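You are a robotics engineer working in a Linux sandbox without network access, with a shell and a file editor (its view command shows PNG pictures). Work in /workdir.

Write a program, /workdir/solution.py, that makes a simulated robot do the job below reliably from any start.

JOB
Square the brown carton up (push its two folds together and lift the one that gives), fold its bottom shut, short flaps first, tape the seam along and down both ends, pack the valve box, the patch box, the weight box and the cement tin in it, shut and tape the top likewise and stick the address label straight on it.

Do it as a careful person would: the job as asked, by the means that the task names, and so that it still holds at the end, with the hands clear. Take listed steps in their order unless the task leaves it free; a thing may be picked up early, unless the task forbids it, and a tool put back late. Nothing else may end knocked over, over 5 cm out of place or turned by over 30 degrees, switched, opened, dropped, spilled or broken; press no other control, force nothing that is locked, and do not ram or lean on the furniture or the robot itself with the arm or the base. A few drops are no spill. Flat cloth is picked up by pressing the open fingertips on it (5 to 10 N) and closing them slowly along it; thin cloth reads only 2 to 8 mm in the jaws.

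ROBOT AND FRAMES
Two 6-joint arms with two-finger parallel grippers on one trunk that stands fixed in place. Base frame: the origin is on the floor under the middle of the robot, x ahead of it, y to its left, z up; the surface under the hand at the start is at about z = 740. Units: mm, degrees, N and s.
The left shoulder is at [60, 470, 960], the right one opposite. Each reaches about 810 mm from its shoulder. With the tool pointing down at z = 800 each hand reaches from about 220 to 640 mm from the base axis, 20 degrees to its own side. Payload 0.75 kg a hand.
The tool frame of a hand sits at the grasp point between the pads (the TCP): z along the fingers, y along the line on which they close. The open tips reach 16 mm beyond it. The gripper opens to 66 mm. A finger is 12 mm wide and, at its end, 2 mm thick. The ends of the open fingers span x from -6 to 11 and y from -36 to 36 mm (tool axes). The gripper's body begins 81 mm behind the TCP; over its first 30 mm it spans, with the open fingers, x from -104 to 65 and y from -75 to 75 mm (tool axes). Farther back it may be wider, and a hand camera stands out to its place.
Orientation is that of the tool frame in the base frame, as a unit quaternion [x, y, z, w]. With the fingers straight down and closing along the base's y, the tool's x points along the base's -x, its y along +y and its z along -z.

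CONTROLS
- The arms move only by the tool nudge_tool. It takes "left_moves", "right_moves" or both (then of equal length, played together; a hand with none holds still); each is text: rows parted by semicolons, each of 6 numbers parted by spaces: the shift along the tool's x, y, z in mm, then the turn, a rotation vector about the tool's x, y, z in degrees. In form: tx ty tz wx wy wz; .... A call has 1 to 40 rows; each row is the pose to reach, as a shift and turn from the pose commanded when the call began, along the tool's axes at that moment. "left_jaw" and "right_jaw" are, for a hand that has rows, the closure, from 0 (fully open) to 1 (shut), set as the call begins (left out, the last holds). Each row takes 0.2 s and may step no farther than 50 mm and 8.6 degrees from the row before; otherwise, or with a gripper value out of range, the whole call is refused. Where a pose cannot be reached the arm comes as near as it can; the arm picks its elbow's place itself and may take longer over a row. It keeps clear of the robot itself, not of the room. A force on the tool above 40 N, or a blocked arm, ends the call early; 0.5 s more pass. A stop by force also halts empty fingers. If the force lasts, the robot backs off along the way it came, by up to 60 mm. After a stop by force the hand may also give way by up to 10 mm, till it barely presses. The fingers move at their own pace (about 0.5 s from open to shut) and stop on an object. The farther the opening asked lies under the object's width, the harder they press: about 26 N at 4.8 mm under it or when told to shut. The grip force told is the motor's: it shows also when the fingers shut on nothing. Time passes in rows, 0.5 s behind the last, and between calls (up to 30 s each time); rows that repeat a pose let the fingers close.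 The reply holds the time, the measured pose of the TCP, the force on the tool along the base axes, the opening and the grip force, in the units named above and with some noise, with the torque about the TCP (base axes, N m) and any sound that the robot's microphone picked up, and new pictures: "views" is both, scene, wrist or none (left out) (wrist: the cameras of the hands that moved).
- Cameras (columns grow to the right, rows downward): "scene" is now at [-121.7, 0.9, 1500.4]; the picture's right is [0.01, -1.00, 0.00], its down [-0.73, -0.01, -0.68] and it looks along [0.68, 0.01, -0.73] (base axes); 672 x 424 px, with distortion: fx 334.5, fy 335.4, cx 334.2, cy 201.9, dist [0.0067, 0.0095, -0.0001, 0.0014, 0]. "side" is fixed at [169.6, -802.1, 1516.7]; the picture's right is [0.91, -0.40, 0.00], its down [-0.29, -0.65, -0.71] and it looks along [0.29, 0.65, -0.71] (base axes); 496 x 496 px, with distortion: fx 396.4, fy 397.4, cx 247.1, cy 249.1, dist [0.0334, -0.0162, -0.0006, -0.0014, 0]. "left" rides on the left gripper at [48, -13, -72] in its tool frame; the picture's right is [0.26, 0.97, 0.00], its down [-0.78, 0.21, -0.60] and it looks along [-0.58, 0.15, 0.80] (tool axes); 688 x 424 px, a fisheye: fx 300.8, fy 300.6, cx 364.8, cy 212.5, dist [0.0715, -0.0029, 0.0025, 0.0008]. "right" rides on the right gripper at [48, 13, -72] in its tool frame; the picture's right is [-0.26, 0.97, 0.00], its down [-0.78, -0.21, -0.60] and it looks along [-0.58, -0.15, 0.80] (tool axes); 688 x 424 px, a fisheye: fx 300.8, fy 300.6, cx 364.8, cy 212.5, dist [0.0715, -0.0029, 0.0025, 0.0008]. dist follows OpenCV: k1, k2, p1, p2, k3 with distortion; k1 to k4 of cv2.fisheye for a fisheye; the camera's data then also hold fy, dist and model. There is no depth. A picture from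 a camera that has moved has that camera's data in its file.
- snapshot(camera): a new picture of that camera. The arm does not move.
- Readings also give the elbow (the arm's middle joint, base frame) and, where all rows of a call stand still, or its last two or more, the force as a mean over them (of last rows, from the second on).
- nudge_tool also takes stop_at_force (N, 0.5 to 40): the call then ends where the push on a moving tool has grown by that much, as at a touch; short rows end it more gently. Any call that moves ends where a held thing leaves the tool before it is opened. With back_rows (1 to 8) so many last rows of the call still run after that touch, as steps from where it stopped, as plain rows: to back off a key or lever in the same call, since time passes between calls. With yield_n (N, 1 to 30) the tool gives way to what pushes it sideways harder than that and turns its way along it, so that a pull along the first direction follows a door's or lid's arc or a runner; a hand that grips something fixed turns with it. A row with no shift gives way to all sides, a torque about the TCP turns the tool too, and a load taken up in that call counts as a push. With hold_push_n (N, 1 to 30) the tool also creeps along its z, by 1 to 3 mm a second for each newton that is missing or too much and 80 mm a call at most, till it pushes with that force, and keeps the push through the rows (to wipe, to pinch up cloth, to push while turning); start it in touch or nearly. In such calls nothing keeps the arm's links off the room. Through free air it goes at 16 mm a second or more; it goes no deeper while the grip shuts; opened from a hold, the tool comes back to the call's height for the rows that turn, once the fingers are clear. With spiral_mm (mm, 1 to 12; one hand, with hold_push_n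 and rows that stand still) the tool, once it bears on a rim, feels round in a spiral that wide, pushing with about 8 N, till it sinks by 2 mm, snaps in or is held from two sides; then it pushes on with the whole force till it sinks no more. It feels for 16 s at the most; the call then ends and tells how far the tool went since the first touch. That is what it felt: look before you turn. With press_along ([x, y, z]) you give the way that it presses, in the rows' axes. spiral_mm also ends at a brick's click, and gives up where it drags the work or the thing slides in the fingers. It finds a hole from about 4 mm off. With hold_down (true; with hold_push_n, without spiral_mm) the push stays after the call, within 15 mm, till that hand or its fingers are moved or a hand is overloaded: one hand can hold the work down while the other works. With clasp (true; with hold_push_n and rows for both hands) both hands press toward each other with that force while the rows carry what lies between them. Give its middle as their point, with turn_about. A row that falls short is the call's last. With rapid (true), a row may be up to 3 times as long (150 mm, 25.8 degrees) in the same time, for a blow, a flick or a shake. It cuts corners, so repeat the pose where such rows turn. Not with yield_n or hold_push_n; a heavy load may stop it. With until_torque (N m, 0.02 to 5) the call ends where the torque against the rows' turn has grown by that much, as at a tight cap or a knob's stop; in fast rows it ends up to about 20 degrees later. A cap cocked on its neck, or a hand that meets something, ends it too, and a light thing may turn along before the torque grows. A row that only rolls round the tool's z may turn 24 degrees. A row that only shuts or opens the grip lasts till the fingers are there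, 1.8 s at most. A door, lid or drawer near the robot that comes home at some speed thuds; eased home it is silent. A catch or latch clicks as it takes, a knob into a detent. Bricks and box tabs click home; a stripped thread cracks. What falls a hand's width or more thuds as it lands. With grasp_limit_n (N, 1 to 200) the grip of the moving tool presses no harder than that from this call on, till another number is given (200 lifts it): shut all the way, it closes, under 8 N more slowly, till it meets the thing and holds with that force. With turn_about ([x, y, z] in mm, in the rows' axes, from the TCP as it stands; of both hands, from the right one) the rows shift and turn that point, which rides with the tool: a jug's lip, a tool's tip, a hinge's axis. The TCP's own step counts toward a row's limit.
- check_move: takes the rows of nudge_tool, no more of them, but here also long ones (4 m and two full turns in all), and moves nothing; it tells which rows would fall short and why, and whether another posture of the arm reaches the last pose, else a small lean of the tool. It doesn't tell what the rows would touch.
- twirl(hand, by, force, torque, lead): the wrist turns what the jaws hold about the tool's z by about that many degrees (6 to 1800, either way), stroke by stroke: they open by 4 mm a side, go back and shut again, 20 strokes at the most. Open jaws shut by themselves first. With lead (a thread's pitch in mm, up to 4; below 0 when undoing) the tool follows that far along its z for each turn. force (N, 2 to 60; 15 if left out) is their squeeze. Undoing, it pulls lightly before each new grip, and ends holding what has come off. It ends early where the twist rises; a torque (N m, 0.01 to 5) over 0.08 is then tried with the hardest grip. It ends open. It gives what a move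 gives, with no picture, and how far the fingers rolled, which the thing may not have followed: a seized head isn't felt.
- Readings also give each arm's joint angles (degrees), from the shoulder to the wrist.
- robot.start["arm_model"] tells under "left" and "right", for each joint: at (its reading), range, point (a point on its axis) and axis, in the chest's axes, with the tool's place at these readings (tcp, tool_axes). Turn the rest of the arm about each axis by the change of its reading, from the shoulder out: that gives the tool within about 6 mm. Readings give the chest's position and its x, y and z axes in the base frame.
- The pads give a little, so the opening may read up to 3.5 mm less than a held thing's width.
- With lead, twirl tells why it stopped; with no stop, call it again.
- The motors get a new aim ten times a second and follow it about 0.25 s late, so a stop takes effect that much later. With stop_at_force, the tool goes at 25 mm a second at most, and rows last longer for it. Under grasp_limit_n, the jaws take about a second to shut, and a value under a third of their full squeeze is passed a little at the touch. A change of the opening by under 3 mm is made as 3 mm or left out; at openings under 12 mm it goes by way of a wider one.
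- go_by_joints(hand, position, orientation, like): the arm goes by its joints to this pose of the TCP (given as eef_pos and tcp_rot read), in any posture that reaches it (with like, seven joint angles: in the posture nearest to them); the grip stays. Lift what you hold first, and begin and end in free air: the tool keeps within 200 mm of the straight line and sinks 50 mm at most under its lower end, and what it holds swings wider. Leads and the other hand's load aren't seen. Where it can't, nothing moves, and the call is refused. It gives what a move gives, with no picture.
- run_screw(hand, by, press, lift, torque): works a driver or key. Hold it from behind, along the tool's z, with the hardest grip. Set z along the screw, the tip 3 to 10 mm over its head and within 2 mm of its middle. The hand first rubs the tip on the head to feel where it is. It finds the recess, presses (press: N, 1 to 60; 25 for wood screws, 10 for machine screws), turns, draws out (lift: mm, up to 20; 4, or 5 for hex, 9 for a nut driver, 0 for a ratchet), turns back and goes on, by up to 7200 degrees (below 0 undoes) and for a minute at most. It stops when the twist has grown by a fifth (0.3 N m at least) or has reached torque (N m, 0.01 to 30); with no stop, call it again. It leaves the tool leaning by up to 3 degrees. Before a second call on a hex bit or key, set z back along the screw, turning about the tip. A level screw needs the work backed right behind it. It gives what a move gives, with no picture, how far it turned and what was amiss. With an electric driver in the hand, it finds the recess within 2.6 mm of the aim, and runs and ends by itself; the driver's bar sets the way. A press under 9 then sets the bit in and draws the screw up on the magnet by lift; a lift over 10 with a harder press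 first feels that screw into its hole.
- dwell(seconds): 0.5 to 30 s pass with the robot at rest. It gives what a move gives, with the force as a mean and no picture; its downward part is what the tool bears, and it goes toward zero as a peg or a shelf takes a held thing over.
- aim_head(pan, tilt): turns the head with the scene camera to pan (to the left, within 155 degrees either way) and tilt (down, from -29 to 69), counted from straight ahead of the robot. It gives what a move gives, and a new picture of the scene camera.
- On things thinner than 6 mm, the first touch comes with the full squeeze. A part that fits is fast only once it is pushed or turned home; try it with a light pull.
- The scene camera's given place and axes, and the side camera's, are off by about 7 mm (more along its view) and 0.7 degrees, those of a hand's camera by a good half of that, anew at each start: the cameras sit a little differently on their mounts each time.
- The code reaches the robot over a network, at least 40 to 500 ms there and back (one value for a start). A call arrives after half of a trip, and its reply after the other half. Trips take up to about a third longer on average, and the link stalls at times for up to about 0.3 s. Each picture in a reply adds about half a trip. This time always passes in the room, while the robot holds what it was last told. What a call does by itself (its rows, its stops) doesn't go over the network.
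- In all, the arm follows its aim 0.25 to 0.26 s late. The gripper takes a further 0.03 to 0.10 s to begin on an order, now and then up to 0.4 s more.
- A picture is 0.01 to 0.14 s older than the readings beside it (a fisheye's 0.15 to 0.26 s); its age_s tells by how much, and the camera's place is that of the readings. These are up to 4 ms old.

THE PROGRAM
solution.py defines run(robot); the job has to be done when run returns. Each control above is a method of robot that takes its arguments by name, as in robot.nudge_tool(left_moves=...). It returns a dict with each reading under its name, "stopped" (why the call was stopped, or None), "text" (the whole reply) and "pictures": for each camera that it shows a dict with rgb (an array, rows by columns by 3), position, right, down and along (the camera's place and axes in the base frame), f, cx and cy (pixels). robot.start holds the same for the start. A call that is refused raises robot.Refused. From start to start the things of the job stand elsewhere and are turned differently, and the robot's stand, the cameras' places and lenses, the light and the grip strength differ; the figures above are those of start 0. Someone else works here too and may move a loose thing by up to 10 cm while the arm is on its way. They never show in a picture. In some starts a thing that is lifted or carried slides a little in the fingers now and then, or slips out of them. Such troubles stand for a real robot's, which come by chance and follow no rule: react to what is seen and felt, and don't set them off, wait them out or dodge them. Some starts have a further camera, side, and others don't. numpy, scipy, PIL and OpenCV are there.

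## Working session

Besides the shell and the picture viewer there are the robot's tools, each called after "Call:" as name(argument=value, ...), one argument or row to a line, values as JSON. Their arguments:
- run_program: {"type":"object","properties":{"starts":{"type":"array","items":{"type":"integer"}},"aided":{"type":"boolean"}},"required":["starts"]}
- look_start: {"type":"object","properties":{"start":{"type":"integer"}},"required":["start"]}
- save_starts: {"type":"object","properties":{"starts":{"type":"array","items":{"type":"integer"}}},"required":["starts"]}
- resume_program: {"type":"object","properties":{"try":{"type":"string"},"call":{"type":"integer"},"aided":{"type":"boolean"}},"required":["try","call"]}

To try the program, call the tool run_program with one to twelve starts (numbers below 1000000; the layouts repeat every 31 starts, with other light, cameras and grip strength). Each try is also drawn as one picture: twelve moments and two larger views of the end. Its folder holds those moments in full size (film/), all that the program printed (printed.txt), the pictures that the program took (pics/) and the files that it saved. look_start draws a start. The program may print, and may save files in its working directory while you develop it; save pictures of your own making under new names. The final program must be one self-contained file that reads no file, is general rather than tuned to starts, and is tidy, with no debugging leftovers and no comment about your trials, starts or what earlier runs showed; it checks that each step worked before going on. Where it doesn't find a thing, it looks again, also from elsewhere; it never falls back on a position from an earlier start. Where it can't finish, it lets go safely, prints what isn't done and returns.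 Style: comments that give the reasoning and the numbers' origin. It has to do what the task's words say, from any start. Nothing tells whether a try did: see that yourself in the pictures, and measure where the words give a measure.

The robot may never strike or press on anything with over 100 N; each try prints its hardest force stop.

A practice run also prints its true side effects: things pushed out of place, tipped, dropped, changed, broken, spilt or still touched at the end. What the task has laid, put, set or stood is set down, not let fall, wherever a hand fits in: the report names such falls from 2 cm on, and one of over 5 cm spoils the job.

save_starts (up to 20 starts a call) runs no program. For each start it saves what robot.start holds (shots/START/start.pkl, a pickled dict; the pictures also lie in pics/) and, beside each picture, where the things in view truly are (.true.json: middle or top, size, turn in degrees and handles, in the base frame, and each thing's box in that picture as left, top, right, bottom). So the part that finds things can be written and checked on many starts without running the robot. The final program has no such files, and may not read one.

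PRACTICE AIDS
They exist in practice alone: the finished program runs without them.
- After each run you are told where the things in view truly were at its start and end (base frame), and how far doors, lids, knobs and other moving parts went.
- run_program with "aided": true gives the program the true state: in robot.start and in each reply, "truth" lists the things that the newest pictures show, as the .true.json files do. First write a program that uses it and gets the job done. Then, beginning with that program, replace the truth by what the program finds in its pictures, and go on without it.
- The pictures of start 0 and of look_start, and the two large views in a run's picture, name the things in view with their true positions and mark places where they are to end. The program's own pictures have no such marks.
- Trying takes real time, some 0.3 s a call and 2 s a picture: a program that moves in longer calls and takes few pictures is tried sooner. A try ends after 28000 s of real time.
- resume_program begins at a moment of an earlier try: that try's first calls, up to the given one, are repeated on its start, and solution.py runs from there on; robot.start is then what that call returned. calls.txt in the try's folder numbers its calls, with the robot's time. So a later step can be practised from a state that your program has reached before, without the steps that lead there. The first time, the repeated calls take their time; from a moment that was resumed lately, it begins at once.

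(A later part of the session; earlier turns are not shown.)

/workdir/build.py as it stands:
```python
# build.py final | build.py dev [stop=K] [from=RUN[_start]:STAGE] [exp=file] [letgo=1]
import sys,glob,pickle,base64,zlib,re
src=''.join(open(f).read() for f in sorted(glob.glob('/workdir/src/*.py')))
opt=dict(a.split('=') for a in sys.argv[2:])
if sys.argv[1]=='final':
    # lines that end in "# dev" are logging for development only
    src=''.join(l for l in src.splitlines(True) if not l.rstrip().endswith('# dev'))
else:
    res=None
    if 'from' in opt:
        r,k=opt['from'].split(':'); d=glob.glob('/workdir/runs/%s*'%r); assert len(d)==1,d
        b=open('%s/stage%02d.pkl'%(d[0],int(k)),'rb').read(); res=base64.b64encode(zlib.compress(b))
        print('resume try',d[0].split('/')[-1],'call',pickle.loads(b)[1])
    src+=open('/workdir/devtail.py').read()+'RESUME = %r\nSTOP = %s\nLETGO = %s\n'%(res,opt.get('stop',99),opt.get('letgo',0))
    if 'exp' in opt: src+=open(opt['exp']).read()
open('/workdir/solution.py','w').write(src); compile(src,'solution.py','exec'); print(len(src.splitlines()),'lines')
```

Call:
run_program(
  starts=[1,2,4,8,13,17],
  aided=true,
)

```text
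start 1: the program ran to its end; ended at 194 s after 80 calls; force stops 1, the hardest at 40 N; side effects: none; picture: runs/096_start1/film.png
truly, at the start (base frame, mm): brown carton middle [442.0, -192.0, 742.0], turned -75.0 degrees; valve box middle [317.0, 270.0, 761.0], turned -166.0 degrees; brown carton inside top [399.0, -203.0, 828.0], turned -75.0 degrees; patch box middle [435.0, 121.0, 756.0], turned 165.0 degrees; weight box middle [407.0, 224.0, 757.0], turned -89.0 degrees; cement tin middle [361.0, 26.0, 766.0], turned -94.0 degrees; address label middle [566.0, 149.0, 815.0], turned -59.0 degrees; brown carton left bottom flap middle [346.0, -181.0, 749.0], turned to 0.0 degrees (shut 90.0, open 0.0); brown carton left wall middle [433.0, -158.0, 749.0], turned to 2.0 degrees (shut 90.0, open 0.0); brown carton front bottom flap middle [352.0, -216.0, 742.0], turned to 0.0 degrees (shut 90.0, open 0.0); brown carton left top flap middle [520.0, -134.0, 749.0], turned to 0.0 degrees (shut 90.0, open 0.0); brown carton front top flap middle [533.0, -167.0, 742.0], turned to 0.0 degrees (shut 90.0, open 0.0); brown carton back bottom flap middle [396.0, -380.0, 752.0], turned to 0.0 degrees (shut 90.0, open 0.0); brown carton back wall middle [486.0, -356.0, 752.0], turned to 178.0 degrees (shut 90.0, open 0.0); brown carton right bottom flap middle [408.0, -413.0, 745.0], turned to -0.0 degrees (shut 90.0, open 0.0); brown carton right wall middle [495.0, -390.0, 745.0], turned to 2.0 degrees (shut 90.0, open 0.0)
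truly, at the end (base frame, mm): brown carton middle [376.0, -162.0, 742.0], turned -92.0 degrees; valve box middle [317.0, 270.0, 761.0], turned -166.0 degrees; brown carton inside top [331.0, -160.0, 829.0], turned -92.0 degrees; patch box middle [456.0, 121.0, 756.0], turned -135.0 degrees; weight box middle [407.0, 224.0, 757.0], turned -89.0 degrees; cement tin middle [348.0, 153.0, 766.0], turned -94.0 degrees; address label middle [566.0, 149.0, 815.0], turned -59.0 degrees; brown carton left wall middle [377.0, -127.0, 749.0], turned to 2.0 degrees (shut 90.0, open 0.0); brown carton right wall middle [368.0, -367.0, 745.0], turned to 2.0 degrees (shut 90.0, open 0.0); brown carton left top flap middle [467.0, -130.0, 749.0], turned to 0.0 degrees (shut 90.0, open 0.0); brown carton right top flap middle [458.0, -370.0, 745.0], turned to -0.1 degrees (shut 90.0, open 0.0); brown carton left bottom flap middle [287.0, -123.0, 749.0], turned to 0.0 degrees (shut 90.0, open 0.0); red tape gun middle [452.0, -571.0, 769.0], turned 9.0 degrees; brown carton right bottom flap middle [278.0, -363.0, 745.0], turned to -0.1 degrees (shut 90.0, open 0.0); brown carton back wall middle [369.0, -332.0, 752.0], turned to 178.0 degrees (shut 90.0, open 0.0); brown carton front top flap middle [470.0, -166.0, 742.0], turned to 0.1 degrees (shut 90.0, open 0.0)
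truly, parts that move: brown carton left bottom flap turns from 90 (shut) to 0 (open) degrees: 0 at the start, 0 to 0 on the way, 0 at the end; brown carton left wall turns from 90 (shut) to 0 (open) degrees: 2 at the start, 2 to 2 on the way, 2 at the end; brown carton front bottom flap turns from 90 (shut) to 0 (open) degrees: 0 at the start, 0 to 0 on the way, 0 at the end; brown carton left top flap turns from 90 (shut) to 0 (open) degrees: 0 at the start, 0 to 0 on the way, 0 at the end; brown carton front top flap turns from 90 (shut) to 0 (open) degrees: 0 at the start, 0 to 0.1 on the way, 0.1 at the end; brown carton back bottom flap turns from 90 (shut) to 0 (open) degrees: 0 at the start, 0 to 0.4 on the way, 0.4 at the end; brown carton back wall turns from 90 (shut) to 0 (open) degrees: 178 at the start, 178 to 178 on the way, 178 at the end; brown carton right bottom flap turns from 90 (shut) to 0 (open) degrees: -0 at the start, -0.1 to -0 on the way, -0.1 at the end
FAILED 3 square_up Trouble('a move was stopped: stopped in row 6 (right hand): the force on the tool passed its limit at 40 N (the readings are from after the stop); the commanded pose is now the measured one')

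start 2: the program ran to its end; ended at 169 s after 80 calls; force stops 1, the hardest at 41 N; side effects: none; picture: runs/096_start2/film.png
truly, at the start (base frame, mm): valve box middle [321.0, 35.0, 761.0], turned 91.0 degrees; brown carton inside top [409.0, -172.0, 828.0], turned -82.0 degrees; patch box middle [338.0, 226.0, 756.0], turned -124.0 degrees; weight box middle [455.0, 152.0, 757.0], turned -18.0 degrees; cement tin middle [490.0, 10.0, 766.0], turned -89.0 degrees; address label middle [554.0, 140.0, 815.0], turned -92.0 degrees; brown carton front bottom flap middle [360.0, -179.0, 742.0], turned to 0.0 degrees (shut 90.0, open 0.0); brown carton back bottom flap middle [384.0, -347.0, 752.0], turned to 0.0 degrees (shut 90.0, open 0.0); brown carton left bottom flap middle [360.0, -144.0, 749.0], turned to 0.0 degrees (shut 90.0, open 0.0); brown carton back wall middle [477.0, -335.0, 752.0], turned to 178.0 degrees (shut 90.0, open 0.0); brown carton left wall middle [449.0, -132.0, 749.0], turned to 2.0 degrees (shut 90.0, open 0.0); brown carton front top flap middle [546.0, -154.0, 742.0], turned to 0.0 degrees (shut 90.0, open 0.0); brown carton back top flap middle [570.0, -322.0, 752.0], turned to 0.0 degrees (shut 90.0, open 0.0); brown carton left top flap middle [538.0, -119.0, 749.0], turned to 0.0 degrees (shut 90.0, open 0.0); red tape gun middle [432.0, -541.0, 769.0], turned 8.0 degrees; spare tape roll middle [470.0, 300.0, 764.0], turned -90.0 degrees
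truly, at the end (base frame, mm): brown carton middle [370.0, -111.0, 742.0], turned -98.0 degrees; valve box middle [305.0, 316.0, 761.0], turned 44.0 degrees; brown carton inside top [326.0, -105.0, 828.0], turned -98.0 degrees; patch box middle [338.0, 226.0, 756.0], turned -124.0 degrees; weight box middle [455.0, 152.0, 757.0], turned -18.0 degrees; cement tin middle [563.0, 256.0, 766.0], turned -89.0 degrees; address label middle [554.0, 140.0, 815.0], turned -92.0 degrees; brown carton right wall middle [343.0, -315.0, 745.0], turned to 2.0 degrees (shut 90.0, open 0.0); brown carton left wall middle [375.0, -76.0, 749.0], turned to 2.0 degrees (shut 90.0, open 0.0); brown carton right top flap middle [432.0, -326.0, 745.0], turned to -0.1 degrees (shut 90.0, open 0.0); brown carton left bottom flap middle [286.0, -64.0, 749.0], turned to 0.0 degrees (shut 90.0, open 0.0); brown carton back wall middle [348.0, -280.0, 752.0], turned to 178.0 degrees (shut 90.0, open 0.0); brown carton left top flap middle [464.0, -88.0, 749.0], turned to 0.0 degrees (shut 90.0, open 0.0); brown carton right bottom flap middle [254.0, -303.0, 745.0], turned to -0.1 degrees (shut 90.0, open 0.0); brown carton back top flap middle [441.0, -292.0, 751.0], turned to 0.4 degrees (shut 90.0, open 0.0); brown carton front bottom flap middle [277.0, -99.0, 742.0], turned to 0.0 degrees (shut 90.0, open 0.0)
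truly, parts that move: brown carton front bottom flap turns from 90 (shut) to 0 (open) degrees: 0 at the start, 0 to 0 on the way, 0 at the end; brown carton back bottom flap turns from 90 (shut) to 0 (open) degrees: 0 at the start, 0 to 0.4 on the way, 0.4 at the end; brown carton left bottom flap turns from 90 (shut) to 0 (open) degrees: 0 at the start, 0 to 0 on the way, 0 at the end; brown carton back wall turns from 90 (shut) to 0 (open) degrees: 178 at the start, 178 to 178 on the way, 178 at the end; brown carton left wall turns from 90 (shut) to 0 (open) degrees: 2 at the start, 2 to 2 on the way, 2 at the end; brown carton front top flap turns from 90 (shut) to 0 (open) degrees: 0 at the start, 0 to 0 on the way, 0 at the end; brown carton back top flap turns from 90 (shut) to 0 (open) degrees: 0 at the start, 0 to 0.4 on the way, 0.4 at the end; brown carton left top flap turns from 90 (shut) to 0 (open) degrees: 0 at the start, 0 to 0 on the way, 0 at the end
FAILED 3 square_up Trouble('a move was stopped: stopped in row 6 (right hand): the force on the tool passed its limit at 41 N (the readings are from after the stop); the commanded pose is now the measured one')

start 4: the program ran to its end; ended at 583 s after 250 calls; force stops 0; side effects: none; picture: runs/096_start4/film.png
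truly, at the start (base frame, mm): brown carton middle [471.0, -230.0, 742.0], turned -68.0 degrees; valve box middle [324.0, -5.0, 761.0], turned -23.0 degrees; brown carton inside top [430.0, -247.0, 828.0], turned -68.0 degrees; patch box middle [563.0, 131.0, 756.0], turned -5.0 degrees; weight box middle [349.0, 192.0, 757.0], turned 113.0 degrees; cement tin middle [453.0, 40.0, 766.0], turned 85.0 degrees; address label middle [570.0, 14.0, 815.0], turned -121.0 degrees; brown carton left bottom flap middle [375.0, -231.0, 749.0], turned to 0.0 degrees (shut 90.0, open 0.0); brown carton front bottom flap middle [384.0, -265.0, 742.0], turned to 0.0 degrees (shut 90.0, open 0.0); brown carton left wall middle [458.0, -198.0, 749.0], turned to 2.0 degrees (shut 90.0, open 0.0); brown carton left top flap middle [542.0, -164.0, 749.0], turned to 0.0 degrees (shut 90.0, open 0.0); brown carton front top flap middle [558.0, -195.0, 742.0], turned to 0.0 degrees (shut 90.0, open 0.0); brown carton back bottom flap middle [448.0, -423.0, 752.0], turned to 0.0 degrees (shut 90.0, open 0.0); brown carton back wall middle [535.0, -388.0, 752.0], turned to 178.0 degrees (shut 90.0, open 0.0); label feeder middle [592.0, 1.0, 777.0], turned -121.0 degrees; brown carton back top flap middle [622.0, -353.0, 752.0], turned to 0.0 degrees (shut 90.0, open 0.0)
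truly, at the end (base frame, mm): brown carton middle [304.0, -234.0, 876.0], turned -48.0 degrees; valve box middle [328.0, 288.0, 761.0], turned -1.0 degrees; brown carton inside top [368.0, -175.0, 921.0], turned -48.0 degrees; patch box middle [556.0, 154.0, 756.0], turned 0.0 degrees; weight box middle [349.0, 192.0, 757.0], turned 113.0 degrees; cement tin middle [450.0, 93.0, 766.0], turned 86.0 degrees; address label middle [570.0, 14.0, 815.0], turned -121.0 degrees; red tape gun middle [283.0, -574.0, 767.0], turned 41.0 degrees; spare tape roll middle [470.0, -840.0, 764.0], turned -90.0 degrees; sealed stock box middle [790.0, -750.0, 805.0], turned -93.0 degrees; brown carton right wall middle [450.0, -266.0, 876.0], turned to 89.4 degrees (shut 90.0, open 0.0); brown carton right top flap middle [450.0, -267.0, 787.0], turned to -0.1 degrees (shut 90.0, open 0.0); brown carton right bottom flap middle [422.0, -234.0, 923.0], turned to 90.0 degrees (shut 90.0, open 0.0)
truly, parts that move: brown carton left bottom flap turns from 90 (shut) to 0 (open) degrees: 0 at the start, 0 to 108.7 on the way, 90 at the end; brown carton front bottom flap turns from 90 (shut) to 0 (open) degrees: 0 at the start, 0 to 90.3 on the way, 90.2 at the end; brown carton left wall turns from 90 (shut) to 0 (open) degrees: 2 at the start, 2 to 133.3 on the way, 89.4 at the end; brown carton left top flap turns from 90 (shut) to 0 (open) degrees: 0 at the start, 0 to 0 on the way, -0 at the end; brown carton front top flap turns from 90 (shut) to 0 (open) degrees: 0 at the start, -1.2 to 2.5 on the way, 2.4 at the end; brown carton back bottom flap turns from 90 (shut) to 0 (open) degrees: 0 at the start, -1.3 to 90.3 on the way, 90.3 at the end; brown carton back wall turns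 from 90 (shut) to 0 (open) degrees: 178 at the start, 46.7 to 178 on the way, 90.6 at the end; brown carton back top flap turns from 90 (shut) to 0 (open) degrees: 0 at the start, 0 to 2.9 on the way, 0.5 at the end
FAILED 9 put_gun_back Trouble('a move was stopped: stopped in row 40 (right hand): the held thing left the tool; the commanded pose is now the measured one')

start 8: the program ran to its end; ended at 134 s after 65 calls; force stops 1, the hardest at 40 N; side effects: none; picture: runs/096_start8/film.png
truly, at the start (base frame, mm): brown carton middle [393.0, -13.0, 742.0], turned -90.0 degrees; valve box middle [305.0, 192.0, 761.0], turned -29.0 degrees; brown carton inside top [349.0, -13.0, 828.0], turned -90.0 degrees; patch box middle [346.0, 364.0, 756.0], turned -57.0 degrees; weight box middle [446.0, 322.0, 757.0], turned -13.0 degrees; cement tin middle [467.0, 173.0, 766.0], turned -117.0 degrees; address label middle [568.0, 277.0, 815.0], turned -107.0 degrees; brown carton left wall middle [394.0, 22.0, 749.0], turned to 2.0 degrees (shut 90.0, open 0.0); brown carton left bottom flap middle [304.0, 23.0, 749.0], turned to 0.0 degrees (shut 90.0, open 0.0); brown carton front bottom flap middle [300.0, -12.0, 742.0], turned to 0.0 degrees (shut 90.0, open 0.0); brown carton left top flap middle [484.0, 21.0, 749.0], turned to 0.0 degrees (shut 90.0, open 0.0); brown carton front top flap middle [487.0, -14.0, 742.0], turned to 0.0 degrees (shut 90.0, open 0.0); brown carton back wall middle [392.0, -183.0, 752.0], turned to 178.0 degrees (shut 90.0, open 0.0); brown carton back bottom flap middle [298.0, -182.0, 752.0], turned to 0.0 degrees (shut 90.0, open 0.0); spare tape roll middle [470.0, 450.0, 764.0], turned -90.0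 degrees; brown carton back top flap middle [486.0, -184.0, 752.0], turned to 0.0 degrees (shut 90.0, open 0.0)
truly, at the end (base frame, mm): brown carton middle [364.0, -48.0, 742.0], turned -90.0 degrees; valve box middle [575.0, 133.0, 761.0], turned -40.0 degrees; brown carton inside top [319.0, -49.0, 828.0], turned -90.0 degrees; patch box middle [346.0, 364.0, 756.0], turned -57.0 degrees; weight box middle [446.0, 322.0, 757.0], turned -13.0 degrees; cement tin middle [467.0, 173.0, 766.0], turned -117.0 degrees; address label middle [568.0, 277.0, 815.0], turned -107.0 degrees; brown carton left wall middle [364.0, -13.0, 749.0], turned to 2.0 degrees (shut 90.0, open 0.0); brown carton right wall middle [365.0, -254.0, 745.0], turned to 2.0 degrees (shut 90.0, open 0.0); brown carton left top flap middle [454.0, -13.0, 749.0], turned to 0.0 degrees (shut 90.0, open 0.0); brown carton back wall middle [365.0, -218.0, 752.0], turned to 178.0 degrees (shut 90.0, open 0.0); brown carton left bottom flap middle [274.0, -14.0, 749.0], turned to 0.0 degrees (shut 90.0, open 0.0); brown carton right bottom flap middle [275.0, -254.0, 745.0], turned to -0.0 degrees (shut 90.0, open 0.0); red tape gun middle [493.0, -432.0, 769.0], turned 31.0 degrees; brown carton front top flap middle [458.0, -48.0, 742.0], turned to 0.0 degrees (shut 90.0, open 0.0); brown carton back top flap middle [459.0, -218.0, 752.0], turned to 0.0 degrees (shut 90.0, open 0.0)
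truly, parts that move: brown carton left wall turns from 90 (shut) to 0 (open) degrees: 2 at the start, 2 to 2 on the way, 2 at the end; brown carton left bottom flap turns from 90 (shut) to 0 (open) degrees: 0 at the start, 0 to 0 on the way, 0 at the end; brown carton front bottom flap turns from 90 (shut) to 0 (open) degrees: 0 at the start, 0 to 0 on the way, 0 at the end; brown carton left top flap turns from 90 (shut) to 0 (open) degrees: 0 at the start, 0 to 0 on the way, 0 at the end; brown carton front top flap turns from 90 (shut) to 0 (open) degrees: 0 at the start, 0 to 0 on the way, 0 at the end; brown carton back wall turns from 90 (shut) to 0 (open) degrees: 178 at the start, 178 to 178 on the way, 178 at the end; brown carton back bottom flap turns from 90 (shut) to 0 (open) degrees: 0 at the start, 0 to 0 on the way, 0 at the end; brown carton back top flap turns from 90 (shut) to 0 (open) degrees: 0 at the start, 0 to 0 on the way, 0 at the end
FAILED 3 square_up Trouble('a move was stopped: stopped in row 6 (right hand): the force on the tool passed its limit at 40 N (the readings are from after the stop); the commanded pose is now the measured one')

start 13: the program ran to its end; ended at 339 s after 139 calls; force stops 0; side effects: none; picture: runs/096_start13/film.png
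truly, at the start (base frame, mm): brown carton middle [464.0, -140.0, 742.0], turned -74.0 degrees; valve box middle [385.0, 56.0, 761.0], turned 6.0 degrees; brown carton inside top [421.0, -152.0, 828.0], turned -74.0 degrees; patch box middle [348.0, 145.0, 756.0], turned -147.0 degrees; weight box middle [456.0, 179.0, 757.0], turned -136.0 degrees; cement tin middle [481.0, 59.0, 766.0], turned -95.0 degrees; address label middle [607.0, 96.0, 815.0], turned -101.0 degrees; brown carton left bottom flap middle [368.0, -131.0, 749.0], turned to 0.0 degrees (shut 90.0, open 0.0); brown carton front bottom flap middle [374.0, -166.0, 742.0], turned to 0.0 degrees (shut 90.0, open 0.0); spare tape roll middle [520.0, 300.0, 764.0], turned -90.0 degrees; brown carton left wall middle [455.0, -107.0, 749.0], turned to 2.0 degrees (shut 90.0, open 0.0); label feeder middle [632.0, 91.0, 777.0], turned -101.0 degrees; brown carton left top flap middle [542.0, -83.0, 749.0], turned to 0.0 degrees (shut 90.0, open 0.0); brown carton back bottom flap middle [419.0, -329.0, 752.0], turned to 0.0 degrees (shut 90.0, open 0.0); brown carton front top flap middle [555.0, -115.0, 742.0], turned to 0.0 degrees (shut 90.0, open 0.0); brown carton back wall middle [510.0, -304.0, 752.0], turned to 178.0 degrees (shut 90.0, open 0.0)
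truly, at the end (base frame, mm): brown carton middle [323.0, -219.0, 876.0], turned -50.0 degrees; valve box middle [381.0, 258.0, 761.0], turned 0.0 degrees; brown carton inside top [390.0, -163.0, 921.0], turned -50.0 degrees; patch box middle [354.0, 347.0, 756.0], turned -180.0 degrees; weight box middle [456.0, 179.0, 757.0], turned -136.0 degrees; cement tin middle [515.0, 125.0, 766.0], turned -95.0 degrees; address label middle [607.0, 96.0, 815.0], turned -101.0 degrees; brown carton back bottom flap middle [463.0, -116.0, 970.0], turned to 0.0 degrees (shut 90.0, open 0.0); brown carton back wall middle [463.0, -116.0, 876.0], turned to 94.0 degrees (shut 90.0, open 0.0); brown carton right bottom flap middle [472.0, -261.0, 966.0], turned to -0.0 degrees (shut 90.0, open 0.0); brown carton left bottom flap middle [315.0, -74.0, 966.0], turned to 0.0 degrees (shut 90.0, open 0.0); brown carton front bottom flap middle [323.0, -219.0, 970.0], turned to 0.1 degrees (shut 90.0, open 0.0); brown carton right wall middle [472.0, -261.0, 876.0], turned to 86.0 degrees (shut 90.0, open 0.0); brown carton left wall middle [315.0, -74.0, 876.0], turned to 86.0 degrees (shut 90.0, open 0.0); brown carton back top flap middle [463.0, -116.0, 783.0], turned to 0.5 degrees (shut 90.0, open 0.0); brown carton right top flap middle [472.0, -261.0, 787.0], turned to -0.1 degrees (shut 90.0, open 0.0)
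truly, parts that move: brown carton left bottom flap turns from 90 (shut) to 0 (open) degrees: 0 at the start, 0 to 0 on the way, 0 at the end; brown carton front bottom flap turns from 90 (shut) to 0 (open) degrees: 0 at the start, 0 to 0.1 on the way, 0.1 at the end; brown carton left wall turns from 90 (shut) to 0 (open) degrees: 2 at the start, 2 to 135 on the way, 86 at the end; brown carton left top flap turns from 90 (shut) to 0 (open) degrees: 0 at the start, 0 to 0 on the way, 0 at the end; brown carton back bottom flap turns from 90 (shut) to 0 (open) degrees: 0 at the start, -0.6 to 0.1 on the way, 0 at the end; brown carton front top flap turns from 90 (shut) to 0 (open) degrees: 0 at the start, 0 to 0 on the way, 0 at the end; brown carton back wall turns from 90 (shut) to 0 (open) degrees: 178 at the start, 45 to 178 on the way, 94 at the end; brown carton back top flap turns from 90 (shut) to 0 (open) degrees: 0 at the start, 0 to 0.5 on the way, 0.5 at the end
FAILED 4 stand_up Trouble("the right arm can't reach [ 462. -126. 1064.]")

start 17: the program ran to its end; ended at 113 s after 52 calls; force stops 0; side effects: none; picture: runs/096_start17/film.png
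truly, at the start (base frame, mm): brown carton middle [390.0, -215.0, 742.0], turned -90.0 degrees; valve box middle [311.0, -38.0, 761.0], turned -73.0 degrees; brown carton inside top [345.0, -215.0, 828.0], turned -90.0 degrees; patch box middle [297.0, 122.0, 756.0], turned 121.0 degrees; weight box middle [468.0, 155.0, 757.0], turned -7.0 degrees; cement tin middle [388.0, -56.0, 766.0], turned -10.0 degrees; address label middle [505.0, 30.0, 815.0], turned -90.0 degrees; brown carton back wall middle [390.0, -385.0, 752.0], turned to 178.0 degrees (shut 90.0, open 0.0); brown carton back top flap middle [484.0, -385.0, 752.0], turned to 0.0 degrees (shut 90.0, open 0.0); brown carton front top flap middle [484.0, -215.0, 742.0], turned to 0.0 degrees (shut 90.0, open 0.0); brown carton left wall middle [390.0, -180.0, 749.0], turned to 2.0 degrees (shut 90.0, open 0.0); brown carton left top flap middle [480.0, -180.0, 749.0], turned to 0.0 degrees (shut 90.0, open 0.0); brown carton right wall middle [390.0, -420.0, 745.0], turned to 2.0 degrees (shut 90.0, open 0.0); label feeder middle [531.0, 30.0, 777.0], turned -90.0 degrees; brown carton right top flap middle [480.0, -420.0, 745.0], turned to -0.0 degrees (shut 90.0, open 0.0); brown carton back bottom flap middle [296.0, -385.0, 752.0], turned to 0.0 degrees (shut 90.0, open 0.0)
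truly, at the end (base frame, mm): brown carton middle [390.0, -215.0, 742.0], turned -90.0 degrees; valve box middle [311.0, -38.0, 761.0], turned -73.0 degrees; brown carton inside top [345.0, -215.0, 828.0], turned -90.0 degrees; patch box middle [297.0, 122.0, 756.0], turned 121.0 degrees; weight box middle [468.0, 155.0, 757.0], turned -7.0 degrees; cement tin middle [388.0, -56.0, 766.0], turned -10.0 degrees; address label middle [505.0, 30.0, 815.0], turned -90.0 degrees
truly, parts that move: brown carton back wall turns from 90 (shut) to 0 (open) degrees: 178 at the start, 178 to 178 on the way, 178 at the end; brown carton back top flap turns from 90 (shut) to 0 (open) degrees: 0 at the start, 0 to 0 on the way, 0 at the end; brown carton front top flap turns from 90 (shut) to 0 (open) degrees: 0 at the start, 0 to 0 on the way, 0 at the end; brown carton left wall turns from 90 (shut) to 0 (open) degrees: 2 at the start, 2 to 2 on the way, 2 at the end; brown carton left top flap turns from 90 (shut) to 0 (open) degrees: 0 at the start, 0 to 0 on the way, 0 at the end; brown carton right wall turns from 90 (shut) to 0 (open) degrees: 2 at the start, 2 to 2 on the way, 2 at the end; brown carton right top flap turns from 90 (shut) to 0 (open) degrees: -0 at the start, -0 to -0 on the way, -0 at the end; brown carton back bottom flap turns from 90 (shut) to 0 (open) degrees: 0 at the start, 0 to 0 on the way, 0 at the end
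FAILED 1 make_room Trouble("the valve box isn't seen clearly")
```

```bash
cd /workdir && wc -l src/* devtail.py build.py && ls runs | tail -12
```

```text
   232 src/a_geometry.py
   287 src/b_view.py
   271 src/c_robot.py
   145 src/d_things.py
   179 src/e_room.py
   235 src/f_moves.py
   466 src/g_job.py
   292 src/h_job.py
   108 devtail.py
    16 build.py
  2231 total
090_start0
091_start0
092_start0
093_start0
094_start0
095_start0
096_start1
096_start13
096_start17
096_start2
096_start4
096_start8
```

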